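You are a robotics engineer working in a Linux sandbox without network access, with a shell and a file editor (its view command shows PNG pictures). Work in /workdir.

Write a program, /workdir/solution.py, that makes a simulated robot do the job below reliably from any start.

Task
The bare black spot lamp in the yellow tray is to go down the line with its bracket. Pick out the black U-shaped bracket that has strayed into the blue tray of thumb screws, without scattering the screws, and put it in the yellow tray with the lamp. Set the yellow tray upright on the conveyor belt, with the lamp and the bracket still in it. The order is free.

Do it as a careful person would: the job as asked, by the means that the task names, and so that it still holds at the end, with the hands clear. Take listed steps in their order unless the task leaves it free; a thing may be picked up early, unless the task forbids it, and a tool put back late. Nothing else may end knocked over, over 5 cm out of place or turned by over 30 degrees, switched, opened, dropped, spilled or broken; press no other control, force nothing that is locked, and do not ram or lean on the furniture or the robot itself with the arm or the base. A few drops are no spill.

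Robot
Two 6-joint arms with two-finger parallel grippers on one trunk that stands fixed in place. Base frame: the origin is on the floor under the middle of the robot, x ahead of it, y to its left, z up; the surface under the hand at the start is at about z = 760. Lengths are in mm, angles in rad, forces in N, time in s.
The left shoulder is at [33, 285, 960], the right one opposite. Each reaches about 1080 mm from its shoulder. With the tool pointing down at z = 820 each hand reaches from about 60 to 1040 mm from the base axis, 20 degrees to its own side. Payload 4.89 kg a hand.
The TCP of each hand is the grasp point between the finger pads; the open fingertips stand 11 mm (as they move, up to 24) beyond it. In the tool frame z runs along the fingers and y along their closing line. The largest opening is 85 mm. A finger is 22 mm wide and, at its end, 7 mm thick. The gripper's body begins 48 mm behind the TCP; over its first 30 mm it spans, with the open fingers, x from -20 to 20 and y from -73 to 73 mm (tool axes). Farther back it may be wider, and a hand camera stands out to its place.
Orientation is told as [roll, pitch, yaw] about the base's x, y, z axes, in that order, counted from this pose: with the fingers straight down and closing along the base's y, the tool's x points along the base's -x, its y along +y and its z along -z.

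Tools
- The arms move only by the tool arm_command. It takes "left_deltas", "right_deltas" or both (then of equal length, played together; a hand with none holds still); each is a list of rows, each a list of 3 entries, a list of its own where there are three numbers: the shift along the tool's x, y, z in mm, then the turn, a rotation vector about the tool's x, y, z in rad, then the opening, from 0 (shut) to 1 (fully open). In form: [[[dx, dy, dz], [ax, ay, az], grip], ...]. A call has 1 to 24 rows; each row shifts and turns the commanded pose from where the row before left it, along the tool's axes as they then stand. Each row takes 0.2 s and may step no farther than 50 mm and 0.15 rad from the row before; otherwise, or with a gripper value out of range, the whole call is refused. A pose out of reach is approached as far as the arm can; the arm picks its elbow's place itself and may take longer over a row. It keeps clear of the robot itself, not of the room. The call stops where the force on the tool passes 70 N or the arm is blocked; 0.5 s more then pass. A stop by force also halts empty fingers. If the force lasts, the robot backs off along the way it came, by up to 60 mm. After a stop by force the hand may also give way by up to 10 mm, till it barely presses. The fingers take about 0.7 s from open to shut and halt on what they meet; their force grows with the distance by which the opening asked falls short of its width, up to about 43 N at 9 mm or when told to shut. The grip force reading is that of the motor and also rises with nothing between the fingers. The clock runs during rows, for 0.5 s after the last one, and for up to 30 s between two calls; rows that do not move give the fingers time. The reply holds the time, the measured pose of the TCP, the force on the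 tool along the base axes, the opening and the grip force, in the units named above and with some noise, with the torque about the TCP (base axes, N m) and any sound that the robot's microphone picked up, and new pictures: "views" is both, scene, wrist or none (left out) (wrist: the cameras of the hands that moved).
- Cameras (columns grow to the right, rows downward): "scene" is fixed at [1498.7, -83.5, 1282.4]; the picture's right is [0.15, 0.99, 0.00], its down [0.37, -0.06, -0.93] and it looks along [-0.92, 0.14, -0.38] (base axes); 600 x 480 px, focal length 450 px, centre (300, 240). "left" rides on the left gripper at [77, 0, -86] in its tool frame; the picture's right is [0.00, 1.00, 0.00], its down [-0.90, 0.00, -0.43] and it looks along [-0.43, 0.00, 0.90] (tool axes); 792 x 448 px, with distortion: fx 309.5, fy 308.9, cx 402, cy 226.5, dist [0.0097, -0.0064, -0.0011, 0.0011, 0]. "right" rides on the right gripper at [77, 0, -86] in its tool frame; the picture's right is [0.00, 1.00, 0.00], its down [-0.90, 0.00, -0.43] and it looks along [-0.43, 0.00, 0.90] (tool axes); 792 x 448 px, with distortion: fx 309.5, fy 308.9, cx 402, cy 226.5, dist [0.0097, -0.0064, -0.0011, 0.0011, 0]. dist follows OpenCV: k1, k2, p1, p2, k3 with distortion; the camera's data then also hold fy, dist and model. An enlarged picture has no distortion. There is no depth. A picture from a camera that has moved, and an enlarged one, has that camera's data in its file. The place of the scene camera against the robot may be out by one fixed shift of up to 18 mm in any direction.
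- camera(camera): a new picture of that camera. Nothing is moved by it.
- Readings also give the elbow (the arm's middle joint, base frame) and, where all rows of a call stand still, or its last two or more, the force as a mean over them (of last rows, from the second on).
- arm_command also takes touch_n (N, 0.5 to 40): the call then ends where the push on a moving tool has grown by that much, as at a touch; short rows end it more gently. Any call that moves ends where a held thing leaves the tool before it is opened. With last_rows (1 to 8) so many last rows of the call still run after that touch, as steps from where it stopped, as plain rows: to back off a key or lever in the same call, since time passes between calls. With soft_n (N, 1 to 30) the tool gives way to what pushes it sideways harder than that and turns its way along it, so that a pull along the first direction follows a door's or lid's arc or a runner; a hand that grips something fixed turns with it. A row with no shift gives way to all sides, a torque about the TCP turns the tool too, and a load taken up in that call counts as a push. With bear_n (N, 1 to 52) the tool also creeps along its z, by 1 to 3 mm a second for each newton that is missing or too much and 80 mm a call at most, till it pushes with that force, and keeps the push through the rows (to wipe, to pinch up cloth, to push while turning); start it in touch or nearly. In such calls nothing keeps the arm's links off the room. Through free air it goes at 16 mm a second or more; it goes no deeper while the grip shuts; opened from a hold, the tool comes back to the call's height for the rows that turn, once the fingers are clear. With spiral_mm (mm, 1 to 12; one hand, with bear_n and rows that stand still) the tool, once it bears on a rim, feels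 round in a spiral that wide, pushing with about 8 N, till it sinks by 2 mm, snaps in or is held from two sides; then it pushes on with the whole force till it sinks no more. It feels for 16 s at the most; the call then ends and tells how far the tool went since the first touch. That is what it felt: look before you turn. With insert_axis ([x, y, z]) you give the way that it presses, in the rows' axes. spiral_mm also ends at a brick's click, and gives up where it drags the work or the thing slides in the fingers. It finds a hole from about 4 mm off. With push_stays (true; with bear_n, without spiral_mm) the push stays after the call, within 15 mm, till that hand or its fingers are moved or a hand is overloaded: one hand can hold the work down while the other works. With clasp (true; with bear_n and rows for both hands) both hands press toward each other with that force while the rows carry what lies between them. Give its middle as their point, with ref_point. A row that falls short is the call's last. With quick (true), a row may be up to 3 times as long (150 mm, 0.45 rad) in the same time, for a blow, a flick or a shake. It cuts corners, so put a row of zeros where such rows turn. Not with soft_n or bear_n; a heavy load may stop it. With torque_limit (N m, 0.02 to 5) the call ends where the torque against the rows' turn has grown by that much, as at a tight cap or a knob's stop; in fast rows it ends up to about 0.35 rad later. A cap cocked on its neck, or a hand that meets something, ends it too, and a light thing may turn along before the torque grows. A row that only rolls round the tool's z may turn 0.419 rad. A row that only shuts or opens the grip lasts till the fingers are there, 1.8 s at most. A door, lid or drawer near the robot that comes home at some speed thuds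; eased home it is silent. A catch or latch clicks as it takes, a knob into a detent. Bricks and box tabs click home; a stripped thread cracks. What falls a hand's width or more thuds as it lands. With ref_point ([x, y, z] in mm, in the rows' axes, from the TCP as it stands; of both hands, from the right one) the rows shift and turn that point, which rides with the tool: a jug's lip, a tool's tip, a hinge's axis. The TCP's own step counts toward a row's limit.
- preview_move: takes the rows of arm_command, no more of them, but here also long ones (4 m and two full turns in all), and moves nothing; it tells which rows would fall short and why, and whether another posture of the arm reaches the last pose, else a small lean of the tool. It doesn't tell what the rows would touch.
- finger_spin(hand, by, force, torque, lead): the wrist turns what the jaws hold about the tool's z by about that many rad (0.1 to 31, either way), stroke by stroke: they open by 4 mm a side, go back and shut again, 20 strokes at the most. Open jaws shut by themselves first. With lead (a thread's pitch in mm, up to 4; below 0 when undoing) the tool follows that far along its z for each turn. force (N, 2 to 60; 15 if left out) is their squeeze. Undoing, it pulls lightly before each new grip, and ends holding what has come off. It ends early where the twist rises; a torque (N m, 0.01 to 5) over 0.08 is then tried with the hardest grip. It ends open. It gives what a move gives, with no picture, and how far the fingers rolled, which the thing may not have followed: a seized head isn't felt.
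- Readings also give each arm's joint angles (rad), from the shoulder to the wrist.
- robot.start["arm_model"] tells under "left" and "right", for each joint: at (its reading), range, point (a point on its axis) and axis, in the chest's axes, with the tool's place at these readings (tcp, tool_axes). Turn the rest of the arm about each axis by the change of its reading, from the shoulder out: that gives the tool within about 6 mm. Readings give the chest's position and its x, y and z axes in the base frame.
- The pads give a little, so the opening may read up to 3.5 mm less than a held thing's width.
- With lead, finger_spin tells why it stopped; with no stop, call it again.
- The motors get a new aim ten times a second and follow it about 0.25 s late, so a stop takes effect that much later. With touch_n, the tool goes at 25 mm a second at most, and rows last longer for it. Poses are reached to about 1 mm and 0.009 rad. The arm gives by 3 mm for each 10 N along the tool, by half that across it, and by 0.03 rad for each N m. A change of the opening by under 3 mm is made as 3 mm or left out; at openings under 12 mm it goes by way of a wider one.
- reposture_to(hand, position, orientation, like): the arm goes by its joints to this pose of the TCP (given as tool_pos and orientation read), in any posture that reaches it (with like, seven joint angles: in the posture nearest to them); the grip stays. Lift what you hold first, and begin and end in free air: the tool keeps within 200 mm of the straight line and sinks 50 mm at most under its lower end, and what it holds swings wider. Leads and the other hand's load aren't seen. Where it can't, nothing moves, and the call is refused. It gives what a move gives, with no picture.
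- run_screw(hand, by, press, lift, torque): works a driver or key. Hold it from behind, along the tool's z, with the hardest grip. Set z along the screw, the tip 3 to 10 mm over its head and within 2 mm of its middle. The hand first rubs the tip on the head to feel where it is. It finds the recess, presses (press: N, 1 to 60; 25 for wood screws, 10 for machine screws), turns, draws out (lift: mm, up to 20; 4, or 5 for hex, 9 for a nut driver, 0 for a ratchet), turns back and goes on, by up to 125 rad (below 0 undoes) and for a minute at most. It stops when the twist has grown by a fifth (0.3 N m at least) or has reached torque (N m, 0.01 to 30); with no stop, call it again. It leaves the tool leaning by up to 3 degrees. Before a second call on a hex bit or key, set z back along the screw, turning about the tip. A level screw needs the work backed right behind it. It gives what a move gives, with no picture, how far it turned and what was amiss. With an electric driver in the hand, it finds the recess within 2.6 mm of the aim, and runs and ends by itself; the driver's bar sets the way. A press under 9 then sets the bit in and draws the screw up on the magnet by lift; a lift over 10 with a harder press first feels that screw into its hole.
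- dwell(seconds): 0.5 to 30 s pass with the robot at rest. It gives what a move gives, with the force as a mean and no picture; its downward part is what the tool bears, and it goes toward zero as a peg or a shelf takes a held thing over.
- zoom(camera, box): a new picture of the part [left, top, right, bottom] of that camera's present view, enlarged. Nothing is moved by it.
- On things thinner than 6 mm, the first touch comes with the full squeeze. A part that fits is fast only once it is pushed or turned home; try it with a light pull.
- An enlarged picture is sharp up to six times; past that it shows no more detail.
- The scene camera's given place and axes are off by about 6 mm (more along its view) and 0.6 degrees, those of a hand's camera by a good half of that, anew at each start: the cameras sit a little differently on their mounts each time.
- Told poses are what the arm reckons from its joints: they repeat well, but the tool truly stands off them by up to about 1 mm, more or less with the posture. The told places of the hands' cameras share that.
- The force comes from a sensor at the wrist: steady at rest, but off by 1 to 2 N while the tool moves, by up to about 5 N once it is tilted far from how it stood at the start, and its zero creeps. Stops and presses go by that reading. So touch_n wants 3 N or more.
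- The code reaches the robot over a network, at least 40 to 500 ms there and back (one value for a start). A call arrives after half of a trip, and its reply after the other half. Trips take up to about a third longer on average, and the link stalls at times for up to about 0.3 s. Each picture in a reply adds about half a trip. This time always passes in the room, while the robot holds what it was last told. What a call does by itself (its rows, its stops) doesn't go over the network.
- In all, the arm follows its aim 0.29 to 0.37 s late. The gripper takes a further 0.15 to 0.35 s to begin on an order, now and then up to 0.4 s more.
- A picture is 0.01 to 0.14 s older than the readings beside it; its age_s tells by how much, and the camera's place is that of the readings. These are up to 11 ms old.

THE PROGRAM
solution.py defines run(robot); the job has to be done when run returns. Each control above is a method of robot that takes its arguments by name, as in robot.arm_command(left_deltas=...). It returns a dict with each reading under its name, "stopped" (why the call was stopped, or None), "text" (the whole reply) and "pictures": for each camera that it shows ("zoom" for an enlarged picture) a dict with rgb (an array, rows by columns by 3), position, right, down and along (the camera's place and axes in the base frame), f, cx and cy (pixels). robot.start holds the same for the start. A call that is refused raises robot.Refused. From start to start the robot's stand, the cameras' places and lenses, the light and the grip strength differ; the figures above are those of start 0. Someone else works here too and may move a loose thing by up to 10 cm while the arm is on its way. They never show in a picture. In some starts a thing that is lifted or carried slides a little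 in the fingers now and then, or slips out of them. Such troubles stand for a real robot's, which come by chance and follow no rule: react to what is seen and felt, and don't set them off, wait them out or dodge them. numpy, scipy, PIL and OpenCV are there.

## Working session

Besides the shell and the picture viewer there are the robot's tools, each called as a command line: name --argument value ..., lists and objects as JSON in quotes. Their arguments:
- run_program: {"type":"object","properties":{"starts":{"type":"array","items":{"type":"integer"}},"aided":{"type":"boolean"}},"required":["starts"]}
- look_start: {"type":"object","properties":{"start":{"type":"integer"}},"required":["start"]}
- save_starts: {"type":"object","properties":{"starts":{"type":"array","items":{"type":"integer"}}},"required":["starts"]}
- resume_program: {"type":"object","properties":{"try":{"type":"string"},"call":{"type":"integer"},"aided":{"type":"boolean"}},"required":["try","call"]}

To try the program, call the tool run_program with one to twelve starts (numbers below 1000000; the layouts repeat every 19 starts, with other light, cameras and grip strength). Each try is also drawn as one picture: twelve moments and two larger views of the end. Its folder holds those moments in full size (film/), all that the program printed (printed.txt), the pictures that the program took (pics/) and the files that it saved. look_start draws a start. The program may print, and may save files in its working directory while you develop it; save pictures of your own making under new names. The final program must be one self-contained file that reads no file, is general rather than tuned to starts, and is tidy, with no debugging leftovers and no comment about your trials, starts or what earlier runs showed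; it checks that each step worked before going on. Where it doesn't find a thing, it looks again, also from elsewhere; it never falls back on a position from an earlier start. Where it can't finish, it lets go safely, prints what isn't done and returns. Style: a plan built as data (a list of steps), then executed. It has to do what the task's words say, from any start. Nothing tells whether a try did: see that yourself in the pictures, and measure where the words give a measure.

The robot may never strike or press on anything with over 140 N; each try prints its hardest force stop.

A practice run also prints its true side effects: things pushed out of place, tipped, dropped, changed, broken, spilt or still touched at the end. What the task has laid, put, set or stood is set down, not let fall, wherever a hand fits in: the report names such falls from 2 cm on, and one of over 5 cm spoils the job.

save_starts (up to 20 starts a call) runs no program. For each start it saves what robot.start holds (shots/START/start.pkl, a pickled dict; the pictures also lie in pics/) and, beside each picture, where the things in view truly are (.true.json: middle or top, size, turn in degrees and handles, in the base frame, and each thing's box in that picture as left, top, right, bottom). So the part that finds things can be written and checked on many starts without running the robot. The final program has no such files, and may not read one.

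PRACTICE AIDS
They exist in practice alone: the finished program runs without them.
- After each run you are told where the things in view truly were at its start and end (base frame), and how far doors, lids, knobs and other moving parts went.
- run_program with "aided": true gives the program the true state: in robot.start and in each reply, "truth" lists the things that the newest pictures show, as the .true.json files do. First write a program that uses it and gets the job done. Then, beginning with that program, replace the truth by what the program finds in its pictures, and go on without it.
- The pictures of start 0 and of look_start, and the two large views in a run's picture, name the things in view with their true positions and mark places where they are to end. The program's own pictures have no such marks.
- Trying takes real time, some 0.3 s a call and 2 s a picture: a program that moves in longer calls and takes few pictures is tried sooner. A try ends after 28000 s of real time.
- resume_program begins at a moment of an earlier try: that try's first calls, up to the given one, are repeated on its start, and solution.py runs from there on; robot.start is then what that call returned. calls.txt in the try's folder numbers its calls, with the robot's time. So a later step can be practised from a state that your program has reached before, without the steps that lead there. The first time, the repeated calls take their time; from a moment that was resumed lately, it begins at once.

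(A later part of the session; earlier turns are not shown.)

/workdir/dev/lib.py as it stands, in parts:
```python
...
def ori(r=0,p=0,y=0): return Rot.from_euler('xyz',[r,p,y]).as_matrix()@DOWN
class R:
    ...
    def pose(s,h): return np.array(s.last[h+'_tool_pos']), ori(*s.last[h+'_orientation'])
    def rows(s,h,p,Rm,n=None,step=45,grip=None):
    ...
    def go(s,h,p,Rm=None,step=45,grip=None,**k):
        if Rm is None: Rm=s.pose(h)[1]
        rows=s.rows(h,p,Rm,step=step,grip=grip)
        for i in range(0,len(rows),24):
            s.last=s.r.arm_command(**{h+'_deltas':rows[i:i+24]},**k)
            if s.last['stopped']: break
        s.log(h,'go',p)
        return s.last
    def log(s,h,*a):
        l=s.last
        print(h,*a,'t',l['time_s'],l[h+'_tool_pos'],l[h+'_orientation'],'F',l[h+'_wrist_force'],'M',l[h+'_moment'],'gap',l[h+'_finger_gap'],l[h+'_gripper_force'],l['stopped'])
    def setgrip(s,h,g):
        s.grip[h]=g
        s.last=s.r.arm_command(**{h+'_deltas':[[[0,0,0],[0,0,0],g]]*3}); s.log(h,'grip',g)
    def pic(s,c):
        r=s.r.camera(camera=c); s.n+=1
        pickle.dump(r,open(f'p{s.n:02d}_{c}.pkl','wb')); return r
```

View /workdir/pics/a.jpg

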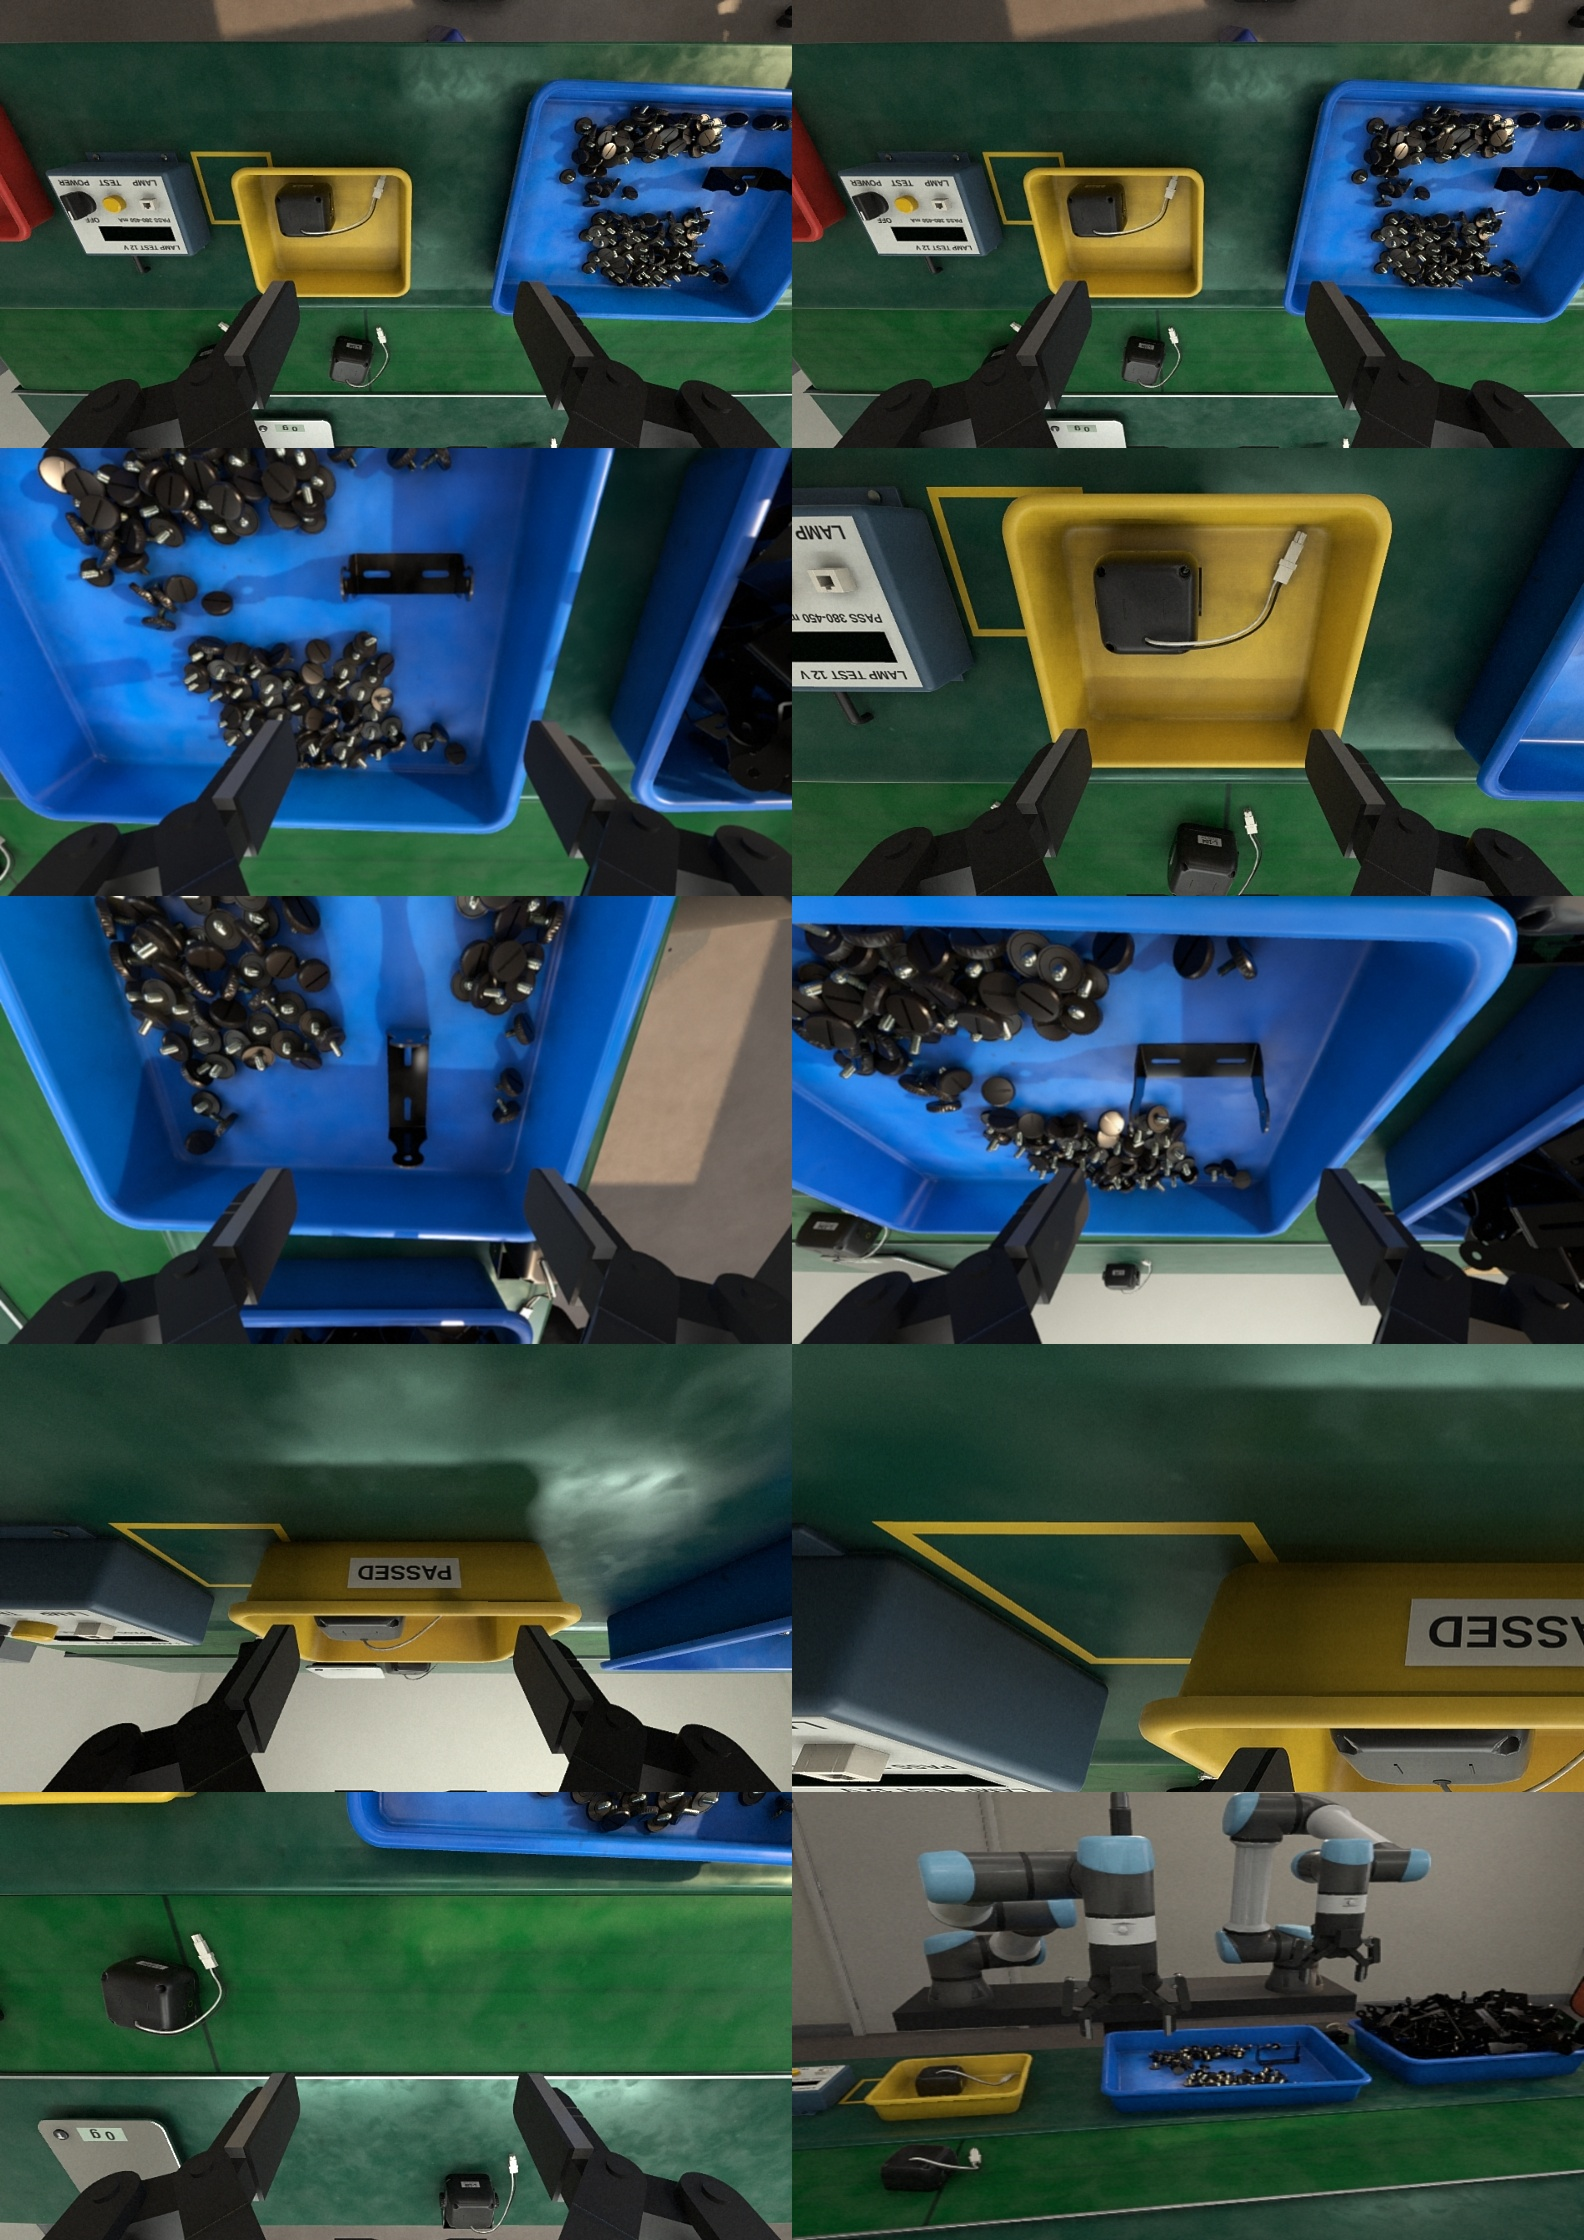

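```bash
cd /workdir; cat > dev/geo.py <<'E'
import numpy as np, cv2, pickle
def load(f):
    r=pickle.load(open(f,'rb')); return list(r['pictures'].values())[0]
def proj(p,P):
    d=np.asarray(P,float)-p['position']; z=d@p['along']; x=d@p['right']/z; y=d@p['down']/z
    if 'dist' in p:
        k1,k2,p1,p2,k3=p['dist']; r2=x*x+y*y; s=1+k1*r2+k2*r2*r2+k3*r2**3
        x,y=x*s+2*p1*x*y+p2*(r2+2*x*x), y*s+p1*(r2+2*y*y)+2*p2*x*y
    return np.stack([p['cx']+p['f']*x,p['cy']+p.get('fy',p['f'])*y],-1)
def plane(p,o,u,v,ur,vr,s,grid=10):
    U,V=np.meshgrid(np.arange(ur[0],ur[1],1/s),np.arange(vr[0],vr[1],1/s))
    P=np.array(o)+U[...,None]*np.array(u)+V[...,None]*np.array(v)
    uv=proj(p,P).astype(np.float32)-0.5
    im=cv2.remap(p['rgb'],uv[...,0],uv[...,1],cv2.INTER_CUBIC)[:,:,::-1].copy()
    if grid:
        ov=im.copy()
        for a in range(int(np.ceil(ur[0]/grid))*grid,ur[1],grid):
            cv2.line(ov,(int((a-ur[0])*s),0),(int((a-ur[0])*s),9999),(255,255,255),1)
            if a%(2*grid)==0: cv2.putText(im,str(a),(int((a-ur[0])*s),12),0,.35,(255,255,255))
        for a in range(int(np.ceil(vr[0]/grid))*grid,vr[1],grid):
            cv2.line(ov,(0,int((a-vr[0])*s)),(9999,int((a-vr[0])*s)),(255,255,255),1)
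            if a%(2*grid)==0: cv2.putText(im,str(a),(0,int((a-vr[0])*s)),0,.35,(255,255,255))
        im=cv2.addWeighted(im,.8,ov,.2,0)
    return im
E
python3 - <<'E'
import sys; sys.path.insert(0,'dev')
from geo import *
p=load('runs/002_start0/p04_right.pkl')
a=plane(p,[630,-318,815],[0,1,0],[1,0,0],(-130,130),(-110,110),3)
b=plane(p,[630,-318,763],[0,1,0],[1,0,0],(-130,130),(-110,110),3)
p=load('runs/002_start0/p07_right.pkl')
c=plane(p,[535,-318,760],[0,1,0],[0,0,-1],(-130,130),(-80,30),3)
d=plane(p,[630,-318,760],[0,1,0],[1,0,0],(-130,130),(-130,-20),3)
cv2.imwrite('pics/a.jpg',np.vstack([np.hstack([a,b]),np.hstack([c,d])]))
E
cat dev/lib.py > solution.py; cat >> solution.py <<'E'
def zoomat(robot,r,h,P,name,w=132):
    p=r.pic(h)['pictures'][h]
    d=np.array(P)-p['position']; z=d@p['along']; u=p['cx']+p['f']*d@p['right']/z; v=p['cy']+p['f']*d@p['down']/z
    hh=w*448/792
    x=robot.zoom(camera=h,box=[int(u-w),int(v-hh),int(u+w),int(v+hh)])
    pickle.dump(x,open(name+'.pkl','wb'))
def run(robot):
    r=R(robot)
    r.go('right',[600,-450,1100],ori())
    r.go('left',[560,130,900],ori(0,0,np.pi/2)); zoomat(robot,r,'left',[560,230,790],'z1',80)
    r.go('left',[560,130,870],ori(0,-0.35,np.pi/2)); zoomat(robot,r,'left',[560,230,790],'z2',80)
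    r.go('left',[600,230,900],ori(0,0,0)); zoomat(robot,r,'left',[560,230,790],'z3',100)
    r.go('left',[600,300,1050],ori(0,0,0))
    r.go('right',[590,-280,900],ori(0,0,0)); zoomat(robot,r,'right',[630,-215,800],'z4',150)
    r.go('right',[612,-212,900],ori(0,0,0)); zoomat(robot,r,'right',[560,-215,800],'z5',100)
    # probe the finger tip length, rim height and table height
    r.go('right',[630,-150,830],ori(0,0,0),grip=0)
    r.go('right',[630,-150,790],ori(0,0,0),grip=0)
    r.go('right',[630,-150,775],ori(0,0,0),step=2,touch_n=3)
    r.go('right',[630,-150,860],ori(0,0,0))
    r.go('right',[897,-50,860],ori(0,0,0))
    r.go('right',[897,-50,795],ori(0,0,0))
    r.go('right',[897,-50,775],ori(0,0,0),step=2,touch_n=3)
    r.go('right',[897,-50,830],ori(0,0,0)); r.pic('right')
    r.go('right',[780,-50,900],ori(0,-0.5,np.pi/2),grip=1); r.pic('right')
E
```

```text
(no output)
```

View /workdir/pics/a.jpg

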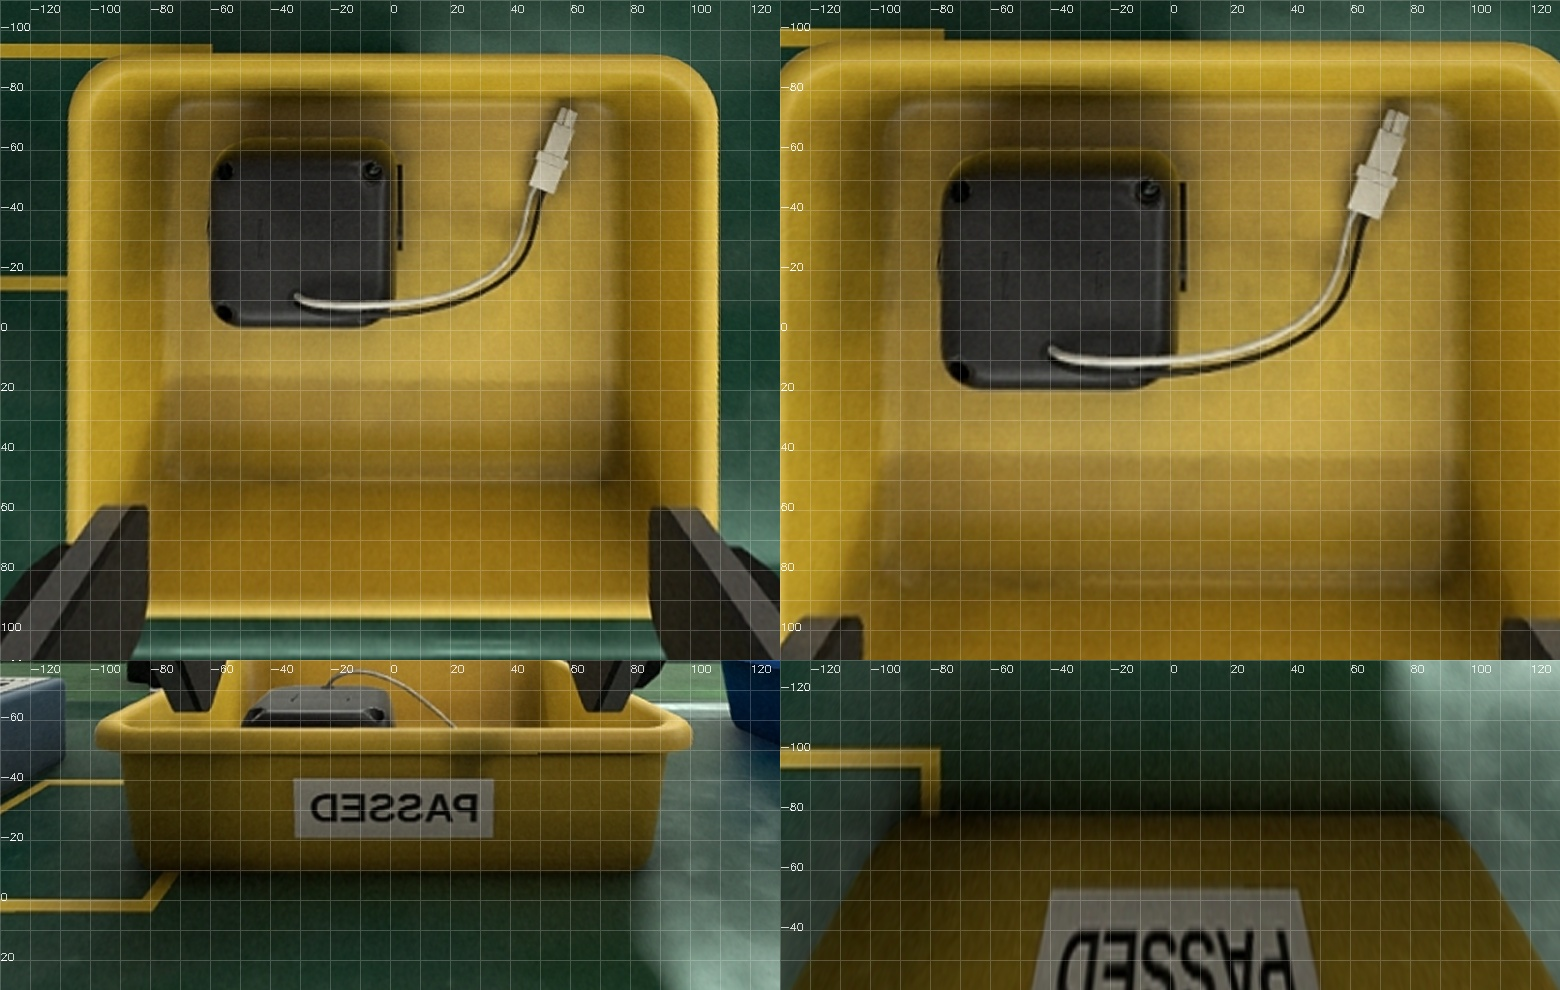

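run_program --starts '[0]' --aided true

```text
start 0: the program ran to its end; ended at 31 s after 28 calls; force stops 0; side effects: none; picture: runs/003_start0/film.png
truly, at the start (base frame, mm): reserve lamp bracket middle [560.0, 230.0, 792.0], turned -90.0 degrees; pass tray middle [630.0, -318.0, 787.0], turned -90.0 degrees; conveyor belt middle [897.0, 400.0, 730.0], turned -90.0 degrees; thumb screw middle [505.0, 153.0, 777.0], turned 44.0 degrees; thumb screw middle [512.0, 169.0, 782.0], turned 152.0 degrees; thumb screw middle [513.0, 119.0, 780.0], turned -32.0 degrees; thumb screw middle [522.0, 150.0, 772.0], turned -97.0 degrees; thumb screw middle [492.0, 166.0, 779.0], turned 90.0 degrees; thumb screw middle [489.0, 193.0, 771.0], turned 129.0 degrees; thumb screw middle [506.0, 132.0, 772.0], turned -107.0 degrees; thumb screw middle [491.0, 230.0, 771.0], turned 144.0 degrees; thumb screw middle [499.0, 107.0, 776.0], turned -12.0 degrees; thumb screw middle [491.0, 246.0, 774.0], turned 36.0 degrees; thumb screw middle [523.0, 165.0, 772.0], turned 57.0 degrees; thumb screw middle [503.0, 174.0, 772.0], turned 109.0 degrees; thumb screw middle [488.0, 154.0, 775.0], turned -160.0 degrees
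truly, at the end (base frame, mm): reserve lamp bracket middle [560.0, 230.0, 792.0], turned -90.0 degrees; pass tray middle [630.0, -318.0, 787.0], turned -90.0 degrees; conveyor belt middle [897.0, 400.0, 730.0], turned -90.0 degrees; thumb screw middle [704.0, 71.0, 772.0], turned -180.0 degrees; thumb screw middle [683.0, 72.0, 774.0], turned 51.0 degrees; thumb screw middle [675.0, 83.0, 772.0], turned -44.0 degrees; thumb screw middle [692.0, 90.0, 772.0], turned 31.0 degrees; thumb screw middle [710.0, 102.0, 772.0], turned 161.0 degrees; thumb screw middle [648.0, 52.0, 772.0], turned -25.0 degrees; thumb screw middle [687.0, 103.0, 772.0], turned 128.0 degrees; thumb screw middle [656.0, 71.0, 775.0], turned -163.0 degrees; thumb screw middle [637.0, 58.0, 779.0], turned 163.0 degrees; thumb screw middle [697.0, 113.0, 772.0], turned -56.0 degrees; thumb screw middle [722.0, 118.0, 772.0], turned -71.0 degrees; thumb screw middle [673.0, 95.0, 775.0], turned 77.0 degrees; thumb screw middle [728.0, 131.0, 771.0], turned 74.0 degrees
right go [600, -450, 1100] t 1.9 [599.3, -450.6, 1100.0] [0.004, 0.0, 0.0] F [0.1, -0.4, -0.1] M [0.03, 0.01, 0.0] gap 85.3 0.1 None
left go [560, 130, 900] t 5.0 [559.6, 130.3, 900.2] [-0.002, -0.001, 1.571] F [-0.1, 0.2, 0.4] M [-0.04, -0.02, -0.01] gap 85.3 0.0 None
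left go [560, 130, 870] t 6.6 [560.1, 129.6, 869.7] [0.005, -0.346, 1.571] F [-0.2, 1.1, -0.5] M [-0.14, -0.06, 0.01] gap 85.3 0.1 None
left go [600, 230, 900] t 10.0 [600.3, 229.7, 900.3] [0.0, -0.005, -0.004] F [0.4, 0.5, -0.5] M [-0.09, 0.02, -0.05] gap 85.3 0.0 None
left go [600, 300, 1050] t 11.7 [599.7, 300.5, 1050.4] [0.0, 0.0, 0.005] F [-0.3, -0.5, 0.5] M [0.08, -0.06, -0.04] gap 85.3 0.0 None
right go [590, -280, 900] t 13.6 [590.0, -280.0, 899.8] [-0.002, 0.0, 0.0] F [0.2, -0.2, 0.2] M [0.03, 0.0, 0.0] gap 85.3 0.1 None
right go [612, -212, 900] t 14.9 [612.2, -212.1, 900.3] [-0.002, 0.0, 0.0] F [0.2, -1.0, -0.2] M [0.15, 0.02, 0.0] gap 85.3 0.1 None
right go [630, -150, 830] t 17.1 [629.2, -149.4, 830.7] [0.001, 0.0, 0.0] F [0.3, -0.5, 0.2] M [0.08, 0.04, 0.0] gap 0.0 34.8 None
right go [630, -150, 790] t 18.0 [630.3, -150.7, 789.6] [0.002, 0.002, -0.002] F [0.2, 0.1, 0.2] M [-0.01, 0.01, 0.02] gap 0.0 34.5 None
right go [630, -150, 775] t 19.6 [629.8, -149.2, 784.0] [0.002, 0.0, 0.0] F [0.0, 0.1, 0.4] M [-0.03, 0.01, 0.0] gap 0.0 34.7 stopped in row 5 (right hand): the force on the tool changed by as much as was asked; the commanded pose now lies on the row's line, as far along as the tool got
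right go [630, -150, 860] t 20.7 [629.8, -150.8, 859.9] [0.002, -0.002, -0.002] F [0.0, 0.5, -0.8] M [-0.07, -0.01, 0.0] gap 0.0 33.8 None
right go [897, -50, 860] t 23.1 [895.8, -50.3, 858.6] [0.002, 0.0, 0.0] F [-0.3, 0.5, -0.4] M [-0.09, -0.06, -0.01] gap 0.0 34.5 None
right go [897, -50, 795] t 24.2 [898.4, -48.9, 796.1] [0.0, 0.005, 0.0] F [-0.2, -0.5, 0.9] M [0.07, -0.03, 0.0] gap 0.0 34.9 None
right go [897, -50, 775] t 26.5 [898.1, -49.6, 783.9] [0.0, 0.003, 0.0] F [0.0, 0.0, 0.2] M [0.01, -0.01, 0.01] gap 0.0 34.6 stopped in row 9 (right hand): the force on the tool changed by as much as was asked; the commanded pose now lies on the row's line, as far along as the tool got
right go [897, -50, 830] t 27.6 [896.8, -50.4, 829.6] [-0.002, -0.005, 0.0] F [0.5, -0.3, -0.4] M [0.04, 0.08, 0.0] gap 0.0 34.8 None
right go [780, -50, 900] t 30.8 [780.1, -49.8, 900.8] [-0.002, -0.499, 1.574] F [-0.1, -0.4, 0.3] M [0.05, 0.02, 0.0] gap 85.3 0.1 None
```

```bash
cd /workdir; python3 - <<'E'
import sys,glob; sys.path.insert(0,'dev')
from geo import *
d='runs/003_start0/'
p=load(d+'z2.pkl')
a=plane(p,[560,193,764],[1,0,0],[0,0,-1],(-25,25),(-65,10),7,5)
b=plane(p,[560,267,764],[1,0,0],[0,0,-1],(-25,25),(-65,10),7,5)
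p=load(d+'z3.pkl')
c=plane(p,[560,230,765],[0,1,0],[1,0,0],(-60,60),(-30,45),7,5)
top=np.hstack([a,b,c])
ims=[cv2.resize(load(f)['rgb'][:,:,::-1],(770,436)) for f in [d+'z1.pkl',d+'z2.pkl',d+'z5.pkl',sorted(glob.glob(d+'p*_right.pkl'))[-1]]]
cv2.imwrite('pics/a.jpg',np.vstack([top[:,:1540],np.hstack(ims[:2]),np.hstack(ims[2:])]))
E
```

```text
(no output)
```

View /workdir/pics/a.jpg

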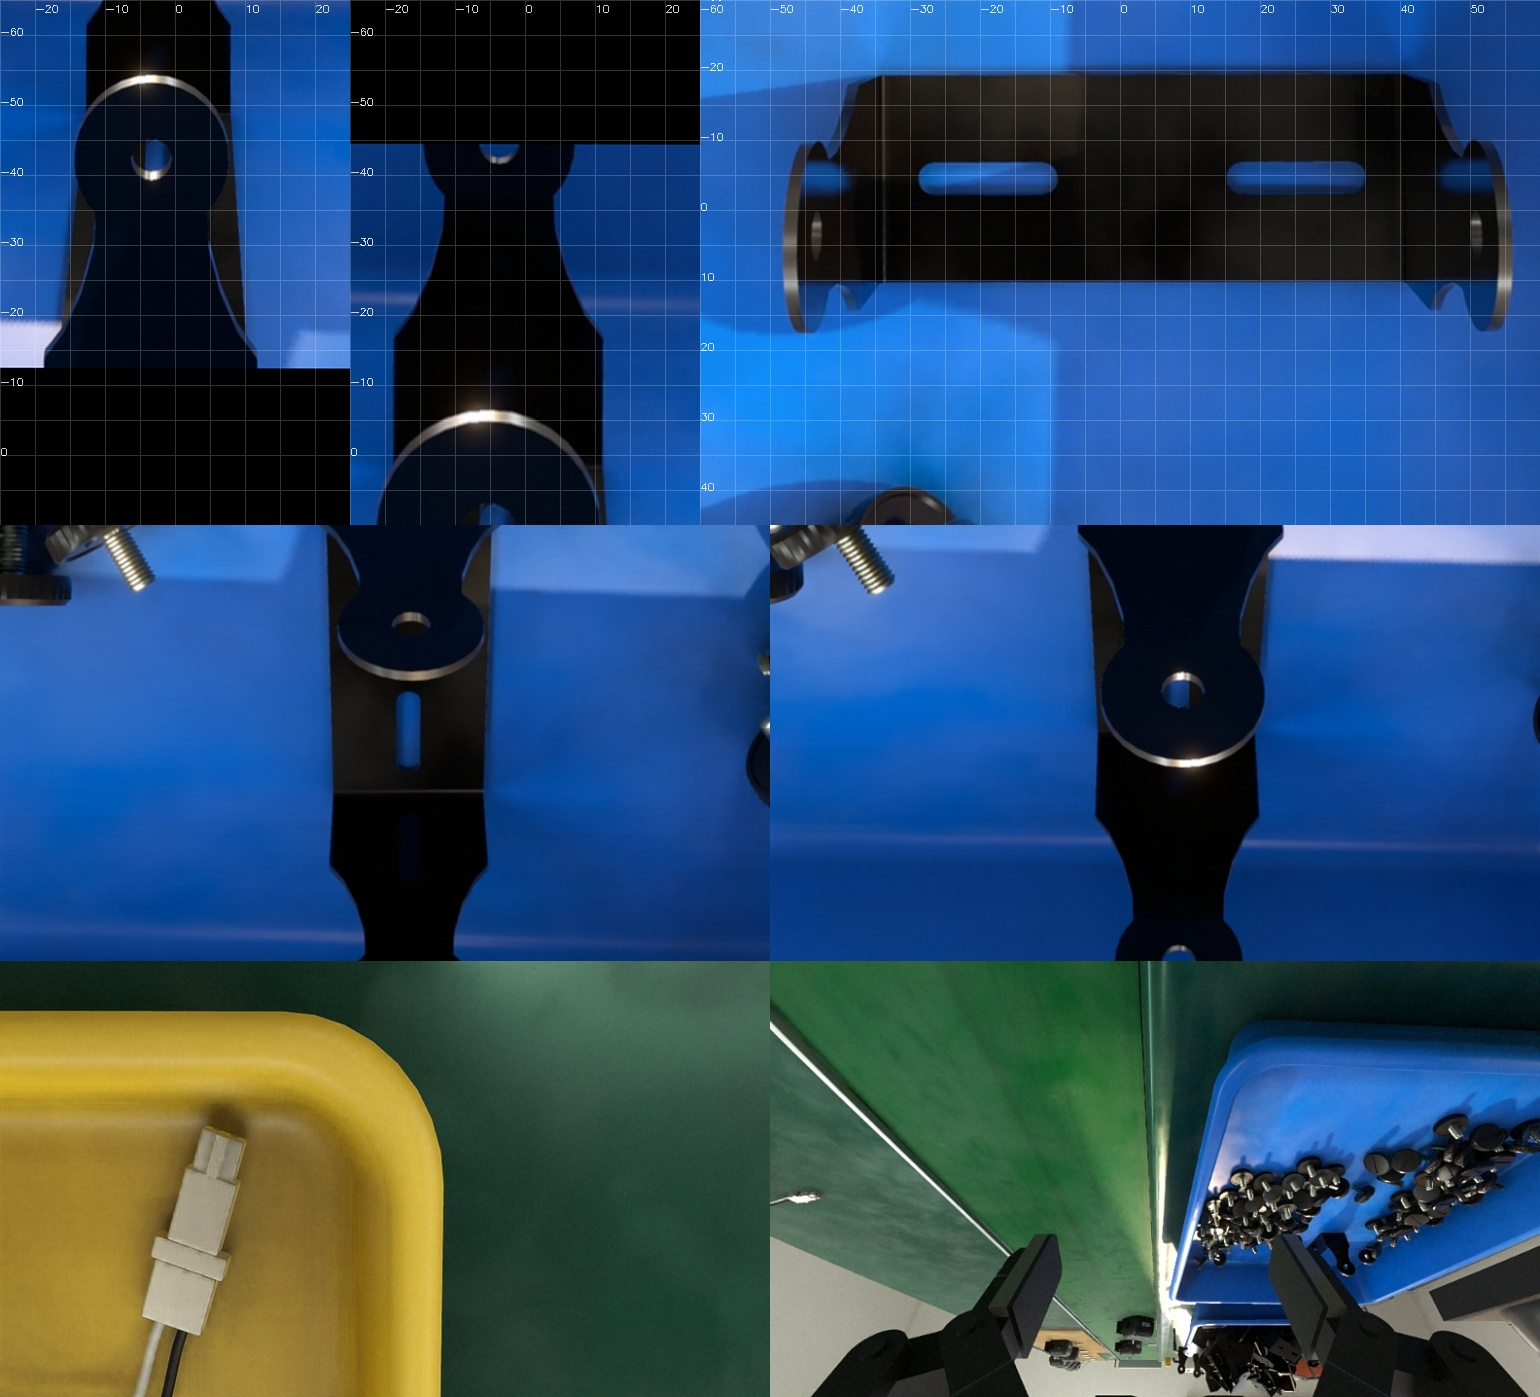

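```bash
cd /workdir; cat >> dev/lib.py <<'E'
def truth(rep,name):
    t=rep['truth']; t=t['things'] if isinstance(t,dict) else t
    for x in t:
        if x['name']==name: return x
def tr(r,c,label):
    rep=r.pic(c); out={}
    for n in ['reserve lamp bracket','pass tray','spot lamp']:
        x=truth(rep,n)
        if x: out[n]=x; print('   ',label,n,x['centre'],x['yaw'],x['tilt'],x['foot_top_z'])
    return out
def go2(r,pl,pr,Rl=None,Rr=None,step=20,grip=None,**k):
    Rl=r.pose('left')[1] if Rl is None else Rl; Rr=r.pose('right')[1] if Rr is None else Rr
    n=max(len(r.rows('left',pl,Rl,step=step)),len(r.rows('right',pr,Rr,step=step)))
    a=r.rows('left',pl,Rl,n=n,grip=grip); b=r.rows('right',pr,Rr,n=n,grip=grip)
    for i in range(0,n,24):
        r.last=r.r.arm_command(left_deltas=a[i:i+24],right_deltas=b[i:i+24],**k)
        if r.last['stopped']: break
    r.log('left','go2',pl); r.log('right','go2',pr)
E
cat dev/lib.py > solution.py; cat >> solution.py <<'E'
def run(robot):
    r=R(robot)
    B=np.array(truth(robot.start,'reserve lamp bracket')['centre']); T=np.array(truth(robot.start,'pass tray')['centre']); belt=truth(robot.start,'conveyor belt')['centre']
    r.go('right',[450,-600,1100],ori())
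    r.go('left',[B[0],B[1]-37,900],ori(),grip=0.45)
    B=np.array(tr(r,'left','above')['reserve lamp bracket']['centre'])
    r.go('left',[B[0],B[1]-37,860],ori())
    r.go('left',[B[0],B[1]-37,810],ori(),step=15)
    tr(r,'left','down')
    r.setgrip('left',0); tr(r,'left','shut')
    r.go('left',[B[0],B[1]-37,910],ori(),step=20); tr(r,'left','lifted')
    r.go('left',[T[0]+42,T[1]-37,910],ori(),step=40); tr(r,'left','carried')
    r.go('left',[T[0]+42,T[1]-37,825],ori(),step=20)
    r.go('left',[T[0]+42,T[1]-37,805],ori(),step=2,touch_n=3); tr(r,'left','set')
    r.setgrip('left',0.35)
    r.go('left',[T[0]+42,T[1]-37,920],ori(),step=25); tr(r,'left','released')
    # two hands
    r.go('left',[T[0],T[1]+105,900],ori(),grip=0.45)
    print(robot.preview_move(right_deltas=r.rows('right',[T[0],T[1]-105,900],ori()))['text'])
    r.go('right',[T[0],T[1]-105,900],ori(),grip=0.45)
    tr(r,'scene','2h')
    go2(r,[T[0],T[1]+105,812],[T[0],T[1]-105,812])
    r.grip={'left':0,'right':0}
    r.last=robot.arm_command(left_deltas=[[[0,0,0],[0,0,0],0]]*3,right_deltas=[[[0,0,0],[0,0,0],0]]*3); r.log('left');r.log('right')
    tr(r,'left','shut')
    go2(r,[T[0],T[1]+105,900],[T[0],T[1]-105,900]); tr(r,'scene','up'); tr(r,'left','up')
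    go2(r,[belt[0],T[1]+300+105,900],[belt[0],T[1]+300-105,900]); tr(r,'scene','over')
    go2(r,[belt[0],T[1]+300+105,820],[belt[0],T[1]+300-105,820])
    go2(r,[belt[0],T[1]+300+105,808],[belt[0],T[1]+300-105,808],step=2,touch_n=4); tr(r,'left','set')
    r.grip={'left':.45,'right':.45}
    r.last=robot.arm_command(left_deltas=[[[0,0,0],[0,0,0],.45]]*3,right_deltas=[[[0,0,0],[0,0,0],.45]]*3); r.log('left');r.log('right')
    go2(r,[belt[0],T[1]+300+105,950],[belt[0],T[1]+300-105,950]); tr(r,'left','end')
E
```

```text
(no output)
```

run_program --starts '[0]' --aided true

```text
start 0: the program ran to its end; ended at 45 s after 38 calls; force stops 0; side effects: bracket was pushed out of place; tray was pushed out of place; bracket was pushed out of place; bracket was pushed out of place; bracket was pushed out of place; basket was pushed out of place; picture: runs/004_start0/film.png
truly, at the start (base frame, mm): reserve lamp bracket middle [560.0, 230.0, 792.0], turned -90.0 degrees; pass tray middle [630.0, -318.0, 787.0], turned -90.0 degrees; conveyor belt middle [897.0, 400.0, 730.0], turned -90.0 degrees; thumb screw middle [505.0, 153.0, 777.0], turned 44.0 degrees; thumb screw middle [512.0, 169.0, 782.0], turned 152.0 degrees; thumb screw middle [513.0, 119.0, 780.0], turned -32.0 degrees; thumb screw middle [522.0, 150.0, 772.0], turned -97.0 degrees; thumb screw middle [492.0, 166.0, 779.0], turned 90.0 degrees; thumb screw middle [489.0, 193.0, 771.0], turned 129.0 degrees; thumb screw middle [506.0, 132.0, 772.0], turned -107.0 degrees; thumb screw middle [491.0, 230.0, 771.0], turned 144.0 degrees; thumb screw middle [499.0, 107.0, 776.0], turned -12.0 degrees; thumb screw middle [491.0, 246.0, 774.0], turned 36.0 degrees; thumb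 screw middle [523.0, 165.0, 772.0], turned 57.0 degrees; thumb screw middle [503.0, 174.0, 772.0], turned 109.0 degrees; thumb screw middle [488.0, 154.0, 775.0], turned -160.0 degrees
truly, at the end (base frame, mm): reserve lamp bracket middle [924.0, 44.0, 817.0], turned 99.0 degrees; pass tray middle [897.0, -21.0, 797.0], turned -91.0 degrees; conveyor belt middle [897.0, 400.0, 730.0], turned -90.0 degrees; black lamp wire middle [886.0, 3.0, 807.0]; white lamp wire middle [883.0, 1.0, 808.0]; spot lamp middle [868.0, -51.0, 795.0], turned -90.0 degrees; L-103 lamp plug middle [840.0, 51.0, 784.0], turned 68.0 degrees; black lamp wire middle [904.0, -267.0, 791.0]; white lamp wire middle [902.0, -270.0, 792.0]; L-104 lamp plug middle [847.0, -257.0, 764.0], turned 104.0 degrees; spot lamp middle [890.0, -310.0, 784.0], turned -104.0 degrees; thumb screw middle [750.0, 223.0, 780.0], turned 75.0 degrees; thumb screw middle [726.0, 191.0, 777.0], turned -1.0 degrees; thumb screw middle [739.0, 229.0, 778.0], turned -21.0 degrees; thumb screw middle [714.0, 192.0, 785.0], turned -173.0 degrees; thumb screw middle [726.0, 210.0, 780.0], turned -139.0 degrees
truly, parts that move: tester power switch turns from 0 (shut) to 90 (open) degrees: 0 at the start, 0 to 0 on the way, 0 at the end; test button slides from 0 (shut) to 4 (open) mm: -0 at the start, -0 to -0 on the way, -0 at the end
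ass tray [631.0, -319.0, 830.0] -90.0 6 [789.0, 870.0]
    up spot lamp [601.0, -350.0, 834.0] -90.0 6 [806.0, 862.0]
left go2 [897.0, np.float64(87.0), 900] t 38.1 [896.9, 83.3, 897.6] [-0.023, -0.016, -0.005] F [-0.3, -8.9, -8.7] M [-0.34, -0.2, 0.17] gap 9.6 42.2 None
right go2 [897.0, np.float64(-123.0), 900] t 38.1 [899.5, -127.0, 904.8] [0.014, 0.002, 0.011] F [4.2, -13.3, 5.1] M [0.23, -0.29, 0.44] gap 8.4 42.5 None
    over reserve lamp bracket [922.0, 51.0, 876.0] -92.0 76 [833.0, 920.0]
    over pass tray [899.0, -24.0, 868.0] -89.0 7 [827.0, 908.0]
    over spot lamp [870.0, -54.0, 872.0] -89.0 7 [844.0, 900.0]
left go2 [897.0, np.float64(87.0), 820] t 40.0 [897.7, 84.3, 841.4] [-0.031, -0.024, -0.012] F [-0.3, -14.3, 25.2] M [-0.44, 0.06, 0.04] gap 9.3 42.3 None
right go2 [897.0, np.float64(-123.0), 820] t 40.0 [896.8, -126.9, 823.7] [0.03, 0.012, -0.002] F [7.5, -21.9, 10.4] M [0.62, 0.11, 0.08] gap 9.9 42.4 None
left go2 [897.0, np.float64(87.0), 808] t 40.7 [898.7, 84.9, 841.8] [-0.031, -0.024, -0.01] F [-2.6, -0.1, 1.1] M [-0.2, -0.06, 0.06] gap 9.3 42.8 stopped in row 1 (left hand): the force on the tool changed by as much as was asked; the commanded pose now lies on the row's line, as far along as the tool got
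right go2 [897.0, np.float64(-123.0), 808] t 40.7 [898.1, -126.6, 823.9] [0.047, 0.012, 0.0] F [1.6, -3.7, 1.7] M [0.67, 0.01, -0.01] gap 9.9 42.7 stopped in row 1 (left hand): the force on the tool changed by as much as was asked; the commanded pose now lies on the row's line, as far along as the tool got
    set reserve lamp bracket [924.0, 52.0, 815.0] -137.0 83 [773.0, 858.0]
    set pass tray [897.0, -21.0, 799.0] -89.0 8 [758.0, 840.0]
    set spot lamp [869.0, -51.0, 804.0] -89.0 8 [775.0, 833.0]
left t 43.1 [898.8, 85.3, 840.8] [-0.033, -0.025, -0.009] F [-0.7, 0.6, 0.4] M [-0.1, -0.11, -0.01] gap 38.0 0.0 None
right t 43.1 [898.4, -126.6, 823.6] [0.049, 0.016, -0.002] F [-0.2, 0.0, -0.3] M [0.01, -0.03, 0.0] gap 38.3 0.0 None
left go2 [897.0, np.float64(87.0), 950] t 45.2 [896.3, 86.1, 949.5] [-0.033, -0.025, -0.009] F [-0.1, 0.5, -0.4] M [-0.1, -0.02, -0.02] gap 38.0 0.1 None
right go2 [897.0, np.float64(-123.0), 950] t 45.2 [895.4, -119.5, 948.9] [0.032, 0.009, -0.002] F [0.2, -0.3, -0.4] M [0.04, 0.02, 0.0] gap 38.0 0.0 None
    end reserve lamp bracket [924.0, 44.0, 817.0] 99.0 95 [776.0, 857.0]
    end pass tray [897.0, -21.0, 797.0] -91.0 5 [758.0, 835.0]
    end spot lamp [868.0, -51.0, 795.0] -90.0 5 [768.0, 823.0]
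```

```bash
cd /workdir; cut -c1-230 runs/004_start0/printed.txt | sed 's/np.float64//g' | head -52
```

```text
right go [450, -600, 1100] t 2.5 [449.8, -599.7, 1099.7] [0.004, -0.002, 0.0] F [0.4, 0.2, -0.3] M [-0.04, 0.07, 0.01] gap 85.3 0.1 None
left go [(560.0), (193.0), 900] t 4.7 [560.0, 193.6, 900.0] [0.0, -0.002, 0.0] F [0.1, 0.2, 0.8] M [-0.05, 0.0, -0.01] gap 38.3 0.0 None
    above reserve lamp bracket [560.0, 230.0, 792.0] -90.0 0 [764.0, 820.0]
    above pass tray [630.0, -318.0, 787.0] -90.0 0 [760.0, 815.0]
left go [(560.0), (193.0), 860] t 5.7 [559.6, 192.6, 859.6] [0.0, 0.002, 0.0] F [-0.1, 0.0, 0.3] M [-0.01, -0.05, -0.01] gap 38.3 0.1 None
left go [(560.0), (193.0), 810] t 7.2 [559.9, 192.6, 810.2] [0.0, 0.002, 0.0] F [-0.3, 0.2, 0.4] M [-0.05, -0.05, 0.01] gap 38.3 0.1 None
    down reserve lamp bracket [560.0, 230.0, 792.0] -90.0 0 [764.0, 820.0]
    down pass tray [630.0, -318.0, 787.0] -90.0 0 [760.0, 815.0]
left grip 0 t 9.2 [559.8, 192.6, 810.1] [0.0, 0.002, 0.0] F [-0.2, 0.1, 0.6] M [-0.03, -0.04, 0.01] gap 1.2 36.0 None
    shut reserve lamp bracket [560.0, 230.0, 792.0] -90.0 0 [764.0, 820.0]
    shut pass tray [630.0, -318.0, 787.0] -90.0 0 [760.0, 815.0]
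left go [(560.0), (193.0), 910] t 11.0 [559.3, 193.6, 910.0] [-0.002, -0.002, 0.0] F [0.0, 0.4, -0.9] M [-0.09, -0.04, -0.02] gap 1.2 36.3 None
    lifted reserve lamp bracket [560.0, 231.0, 892.0] -90.0 0 [864.0, 921.0]
    lifted pass tray [630.0, -318.0, 787.0] -90.0 0 [760.0, 815.0]
left go [(672.0), (-355.0), 910] t 14.4 [652.9, -263.7, 909.0] [-0.002, -0.002, 0.0] F [-0.4, 0.5, -0.9] M [-0.09, -0.07, 0.0] gap 1.2 35.5 None
    carried reserve lamp bracket [654.0, -226.0, 891.0] -90.0 0 [863.0, 920.0]
    carried pass tray [630.0, -318.0, 787.0] -90.0 0 [760.0, 815.0]
    carried spot lamp [600.0, -350.0, 788.0] -90.0 0 [764.0, 812.0]
left go [(672.0), (-355.0), 825] t 15.5 [653.3, -264.8, 905.5] [-0.002, -0.003, 0.0] F [-0.5, 0.7, -0.4] M [-0.13, -0.1, -0.01] gap 1.2 35.4 None
left go [(672.0), (-355.0), 805] t 20.9 [653.3, -278.4, 883.1] [-0.019, -0.014, 0.0] F [-0.3, 0.3, -0.3] M [-0.08, -0.05, 0.01] gap 1.2 35.8 None
    set reserve lamp bracket [654.0, -241.0, 865.0] -90.0 1 [836.0, 894.0]
    set pass tray [630.0, -318.0, 787.0] -90.0 0 [760.0, 815.0]
    set spot lamp [600.0, -350.0, 788.0] -90.0 0 [764.0, 812.0]
left grip 0.35 t 22.9 [653.3, -278.3, 883.1] [-0.019, -0.014, 0.0] F [-0.2, 0.3, 0.0] M [-0.07, -0.05, 0.0] gap 29.9 0.0 None
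left go [(672.0), (-355.0), 920] t 23.9 [652.6, -279.4, 884.2] [-0.02, -0.016, 0.0] F [0.2, 0.3, 0.1] M [-0.06, 0.02, -0.01] gap 29.9 0.1 None
    released reserve lamp bracket [654.0, -258.0, 811.0] -90.0 47 [764.0, 858.0]
    released pass tray [630.0, -318.0, 787.0] -90.0 0 [760.0, 815.0]
    released spot lamp [600.0, -350.0, 788.0] -90.0 0 [764.0, 812.0]
left go [(630.0), (-213.0), 900] t 25.2 [630.3, -213.1, 900.1] [-0.005, -0.005, 0.0] F [0.0, -0.4, -0.4] M [0.05, -0.03, -0.02] gap 38.0 0.0 None
every row is in reach
right go [(630.0), (-423.0), 900] t 27.5 [629.7, -423.1, 899.6] [-0.002, 0.009, 0.0] F [0.1, -0.1, -0.1] M [0.01, 0.0, 0.01] gap 38.9 0.0 None
    2h reserve lamp bracket [654.0, -258.0, 811.0] -90.0 47 [764.0, 858.0]
    2h pass tray [630.0, -318.0, 787.0] -90.0 0 [760.0, 815.0]
    2h spot lamp [600.0, -350.0, 788.0] -90.0 0 [764.0, 812.0]
left go2 [(630.0), (-213.0), 812] t 29.3 [630.0, -214.9, 817.0] [-0.014, -0.012, -0.002] F [-0.3, -2.3, 8.3] M [-0.32, -0.21, -0.02] gap 38.3 2.4 None
right go2 [(630.0), (-423.0), 812] t 29.3 [630.7, -422.2, 812.4] [0.0, 0.005, -0.002] F [0.1, 0.3, 0.0] M [-0.03, 0.01, 0.01] gap 38.9 0.1 None
left t 31.8 [629.8, -215.2, 821.3] [-0.035, -0.023, -0.007] F [-3.1, 0.0, 16.6] M [-0.9, -0.43, -0.23] gap 18.8 42.6 None
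right t 31.8 [630.4, -421.4, 812.3] [0.021, 0.004, 0.004] F [0.4, 2.3, 0.7] M [0.73, 0.01, 0.13] gap 10.4 43.0 None
    shut reserve lamp bracket [655.0, -251.0, 811.0] -90.0 55 [764.0, 858.0]
    shut pass tray [631.0, -316.0, 787.0] -90.0 0 [760.0, 815.0]
    shut spot lamp [601.0, -348.0, 788.0] -90.0 0 [764.0, 812.0]
left go2 [(630.0), (-213.0), 900] t 33.1 [630.5, -213.4, 858.8] [-0.012, -0.014, -0.009] F [-1.3, -0.3, -2.3] M [-0.35, -0.37, -0.27] gap 11.9 43.1 stopped in row 4 (left hand): the held thing left the tool; th
right go2 [(630.0), (-423.0), 900] t 33.1 [629.8, -422.6, 864.7] [0.014, 0.014, 0.002] F [0.8, 0.2, -0.4] M [0.51, 0.27, 0.03] gap 8.4 42.9 stopped in row 4 (left hand): the held thing left the tool; the comman
    up reserve lamp bracket [655.0, -247.0, 843.0] -95.0 65 [796.0, 890.0]
    up pass tray [631.0, -319.0, 829.0] -90.0 6 [789.0, 870.0]
    up spot lamp [601.0, -350.0, 834.0] -90.0 6 [806.0, 862.0]
    up reserve lamp bracket [655.0, -247.0, 843.0] -95.0 65 [797.0, 890.0]
    up pass tray [631.0, -319.0, 830.0] -90.0 6 [789.0, 870.0]
    up spot lamp [601.0, -350.0, 834.0] -90.0 6 [806.0, 862.0]
left go2 [897.0, (87.0), 900] t 38.1 [896.9, 83.3, 897.6] [-0.023, -0.016, -0.005] F [-0.3, -8.9, -8.7] M [-0.34, -0.2, 0.17] gap 9.6 42.2 None
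right go2 [897.0, (-123.0), 900] t 38.1 [899.5, -127.0, 904.8] [0.014, 0.002, 0.011] F [4.2, -13.3, 5.1] M [0.23, -0.29, 0.44] gap 8.4 42.5 None
    over reserve lamp bracket [922.0, 51.0, 876.0] -92.0 76 [833.0, 920.0]
```

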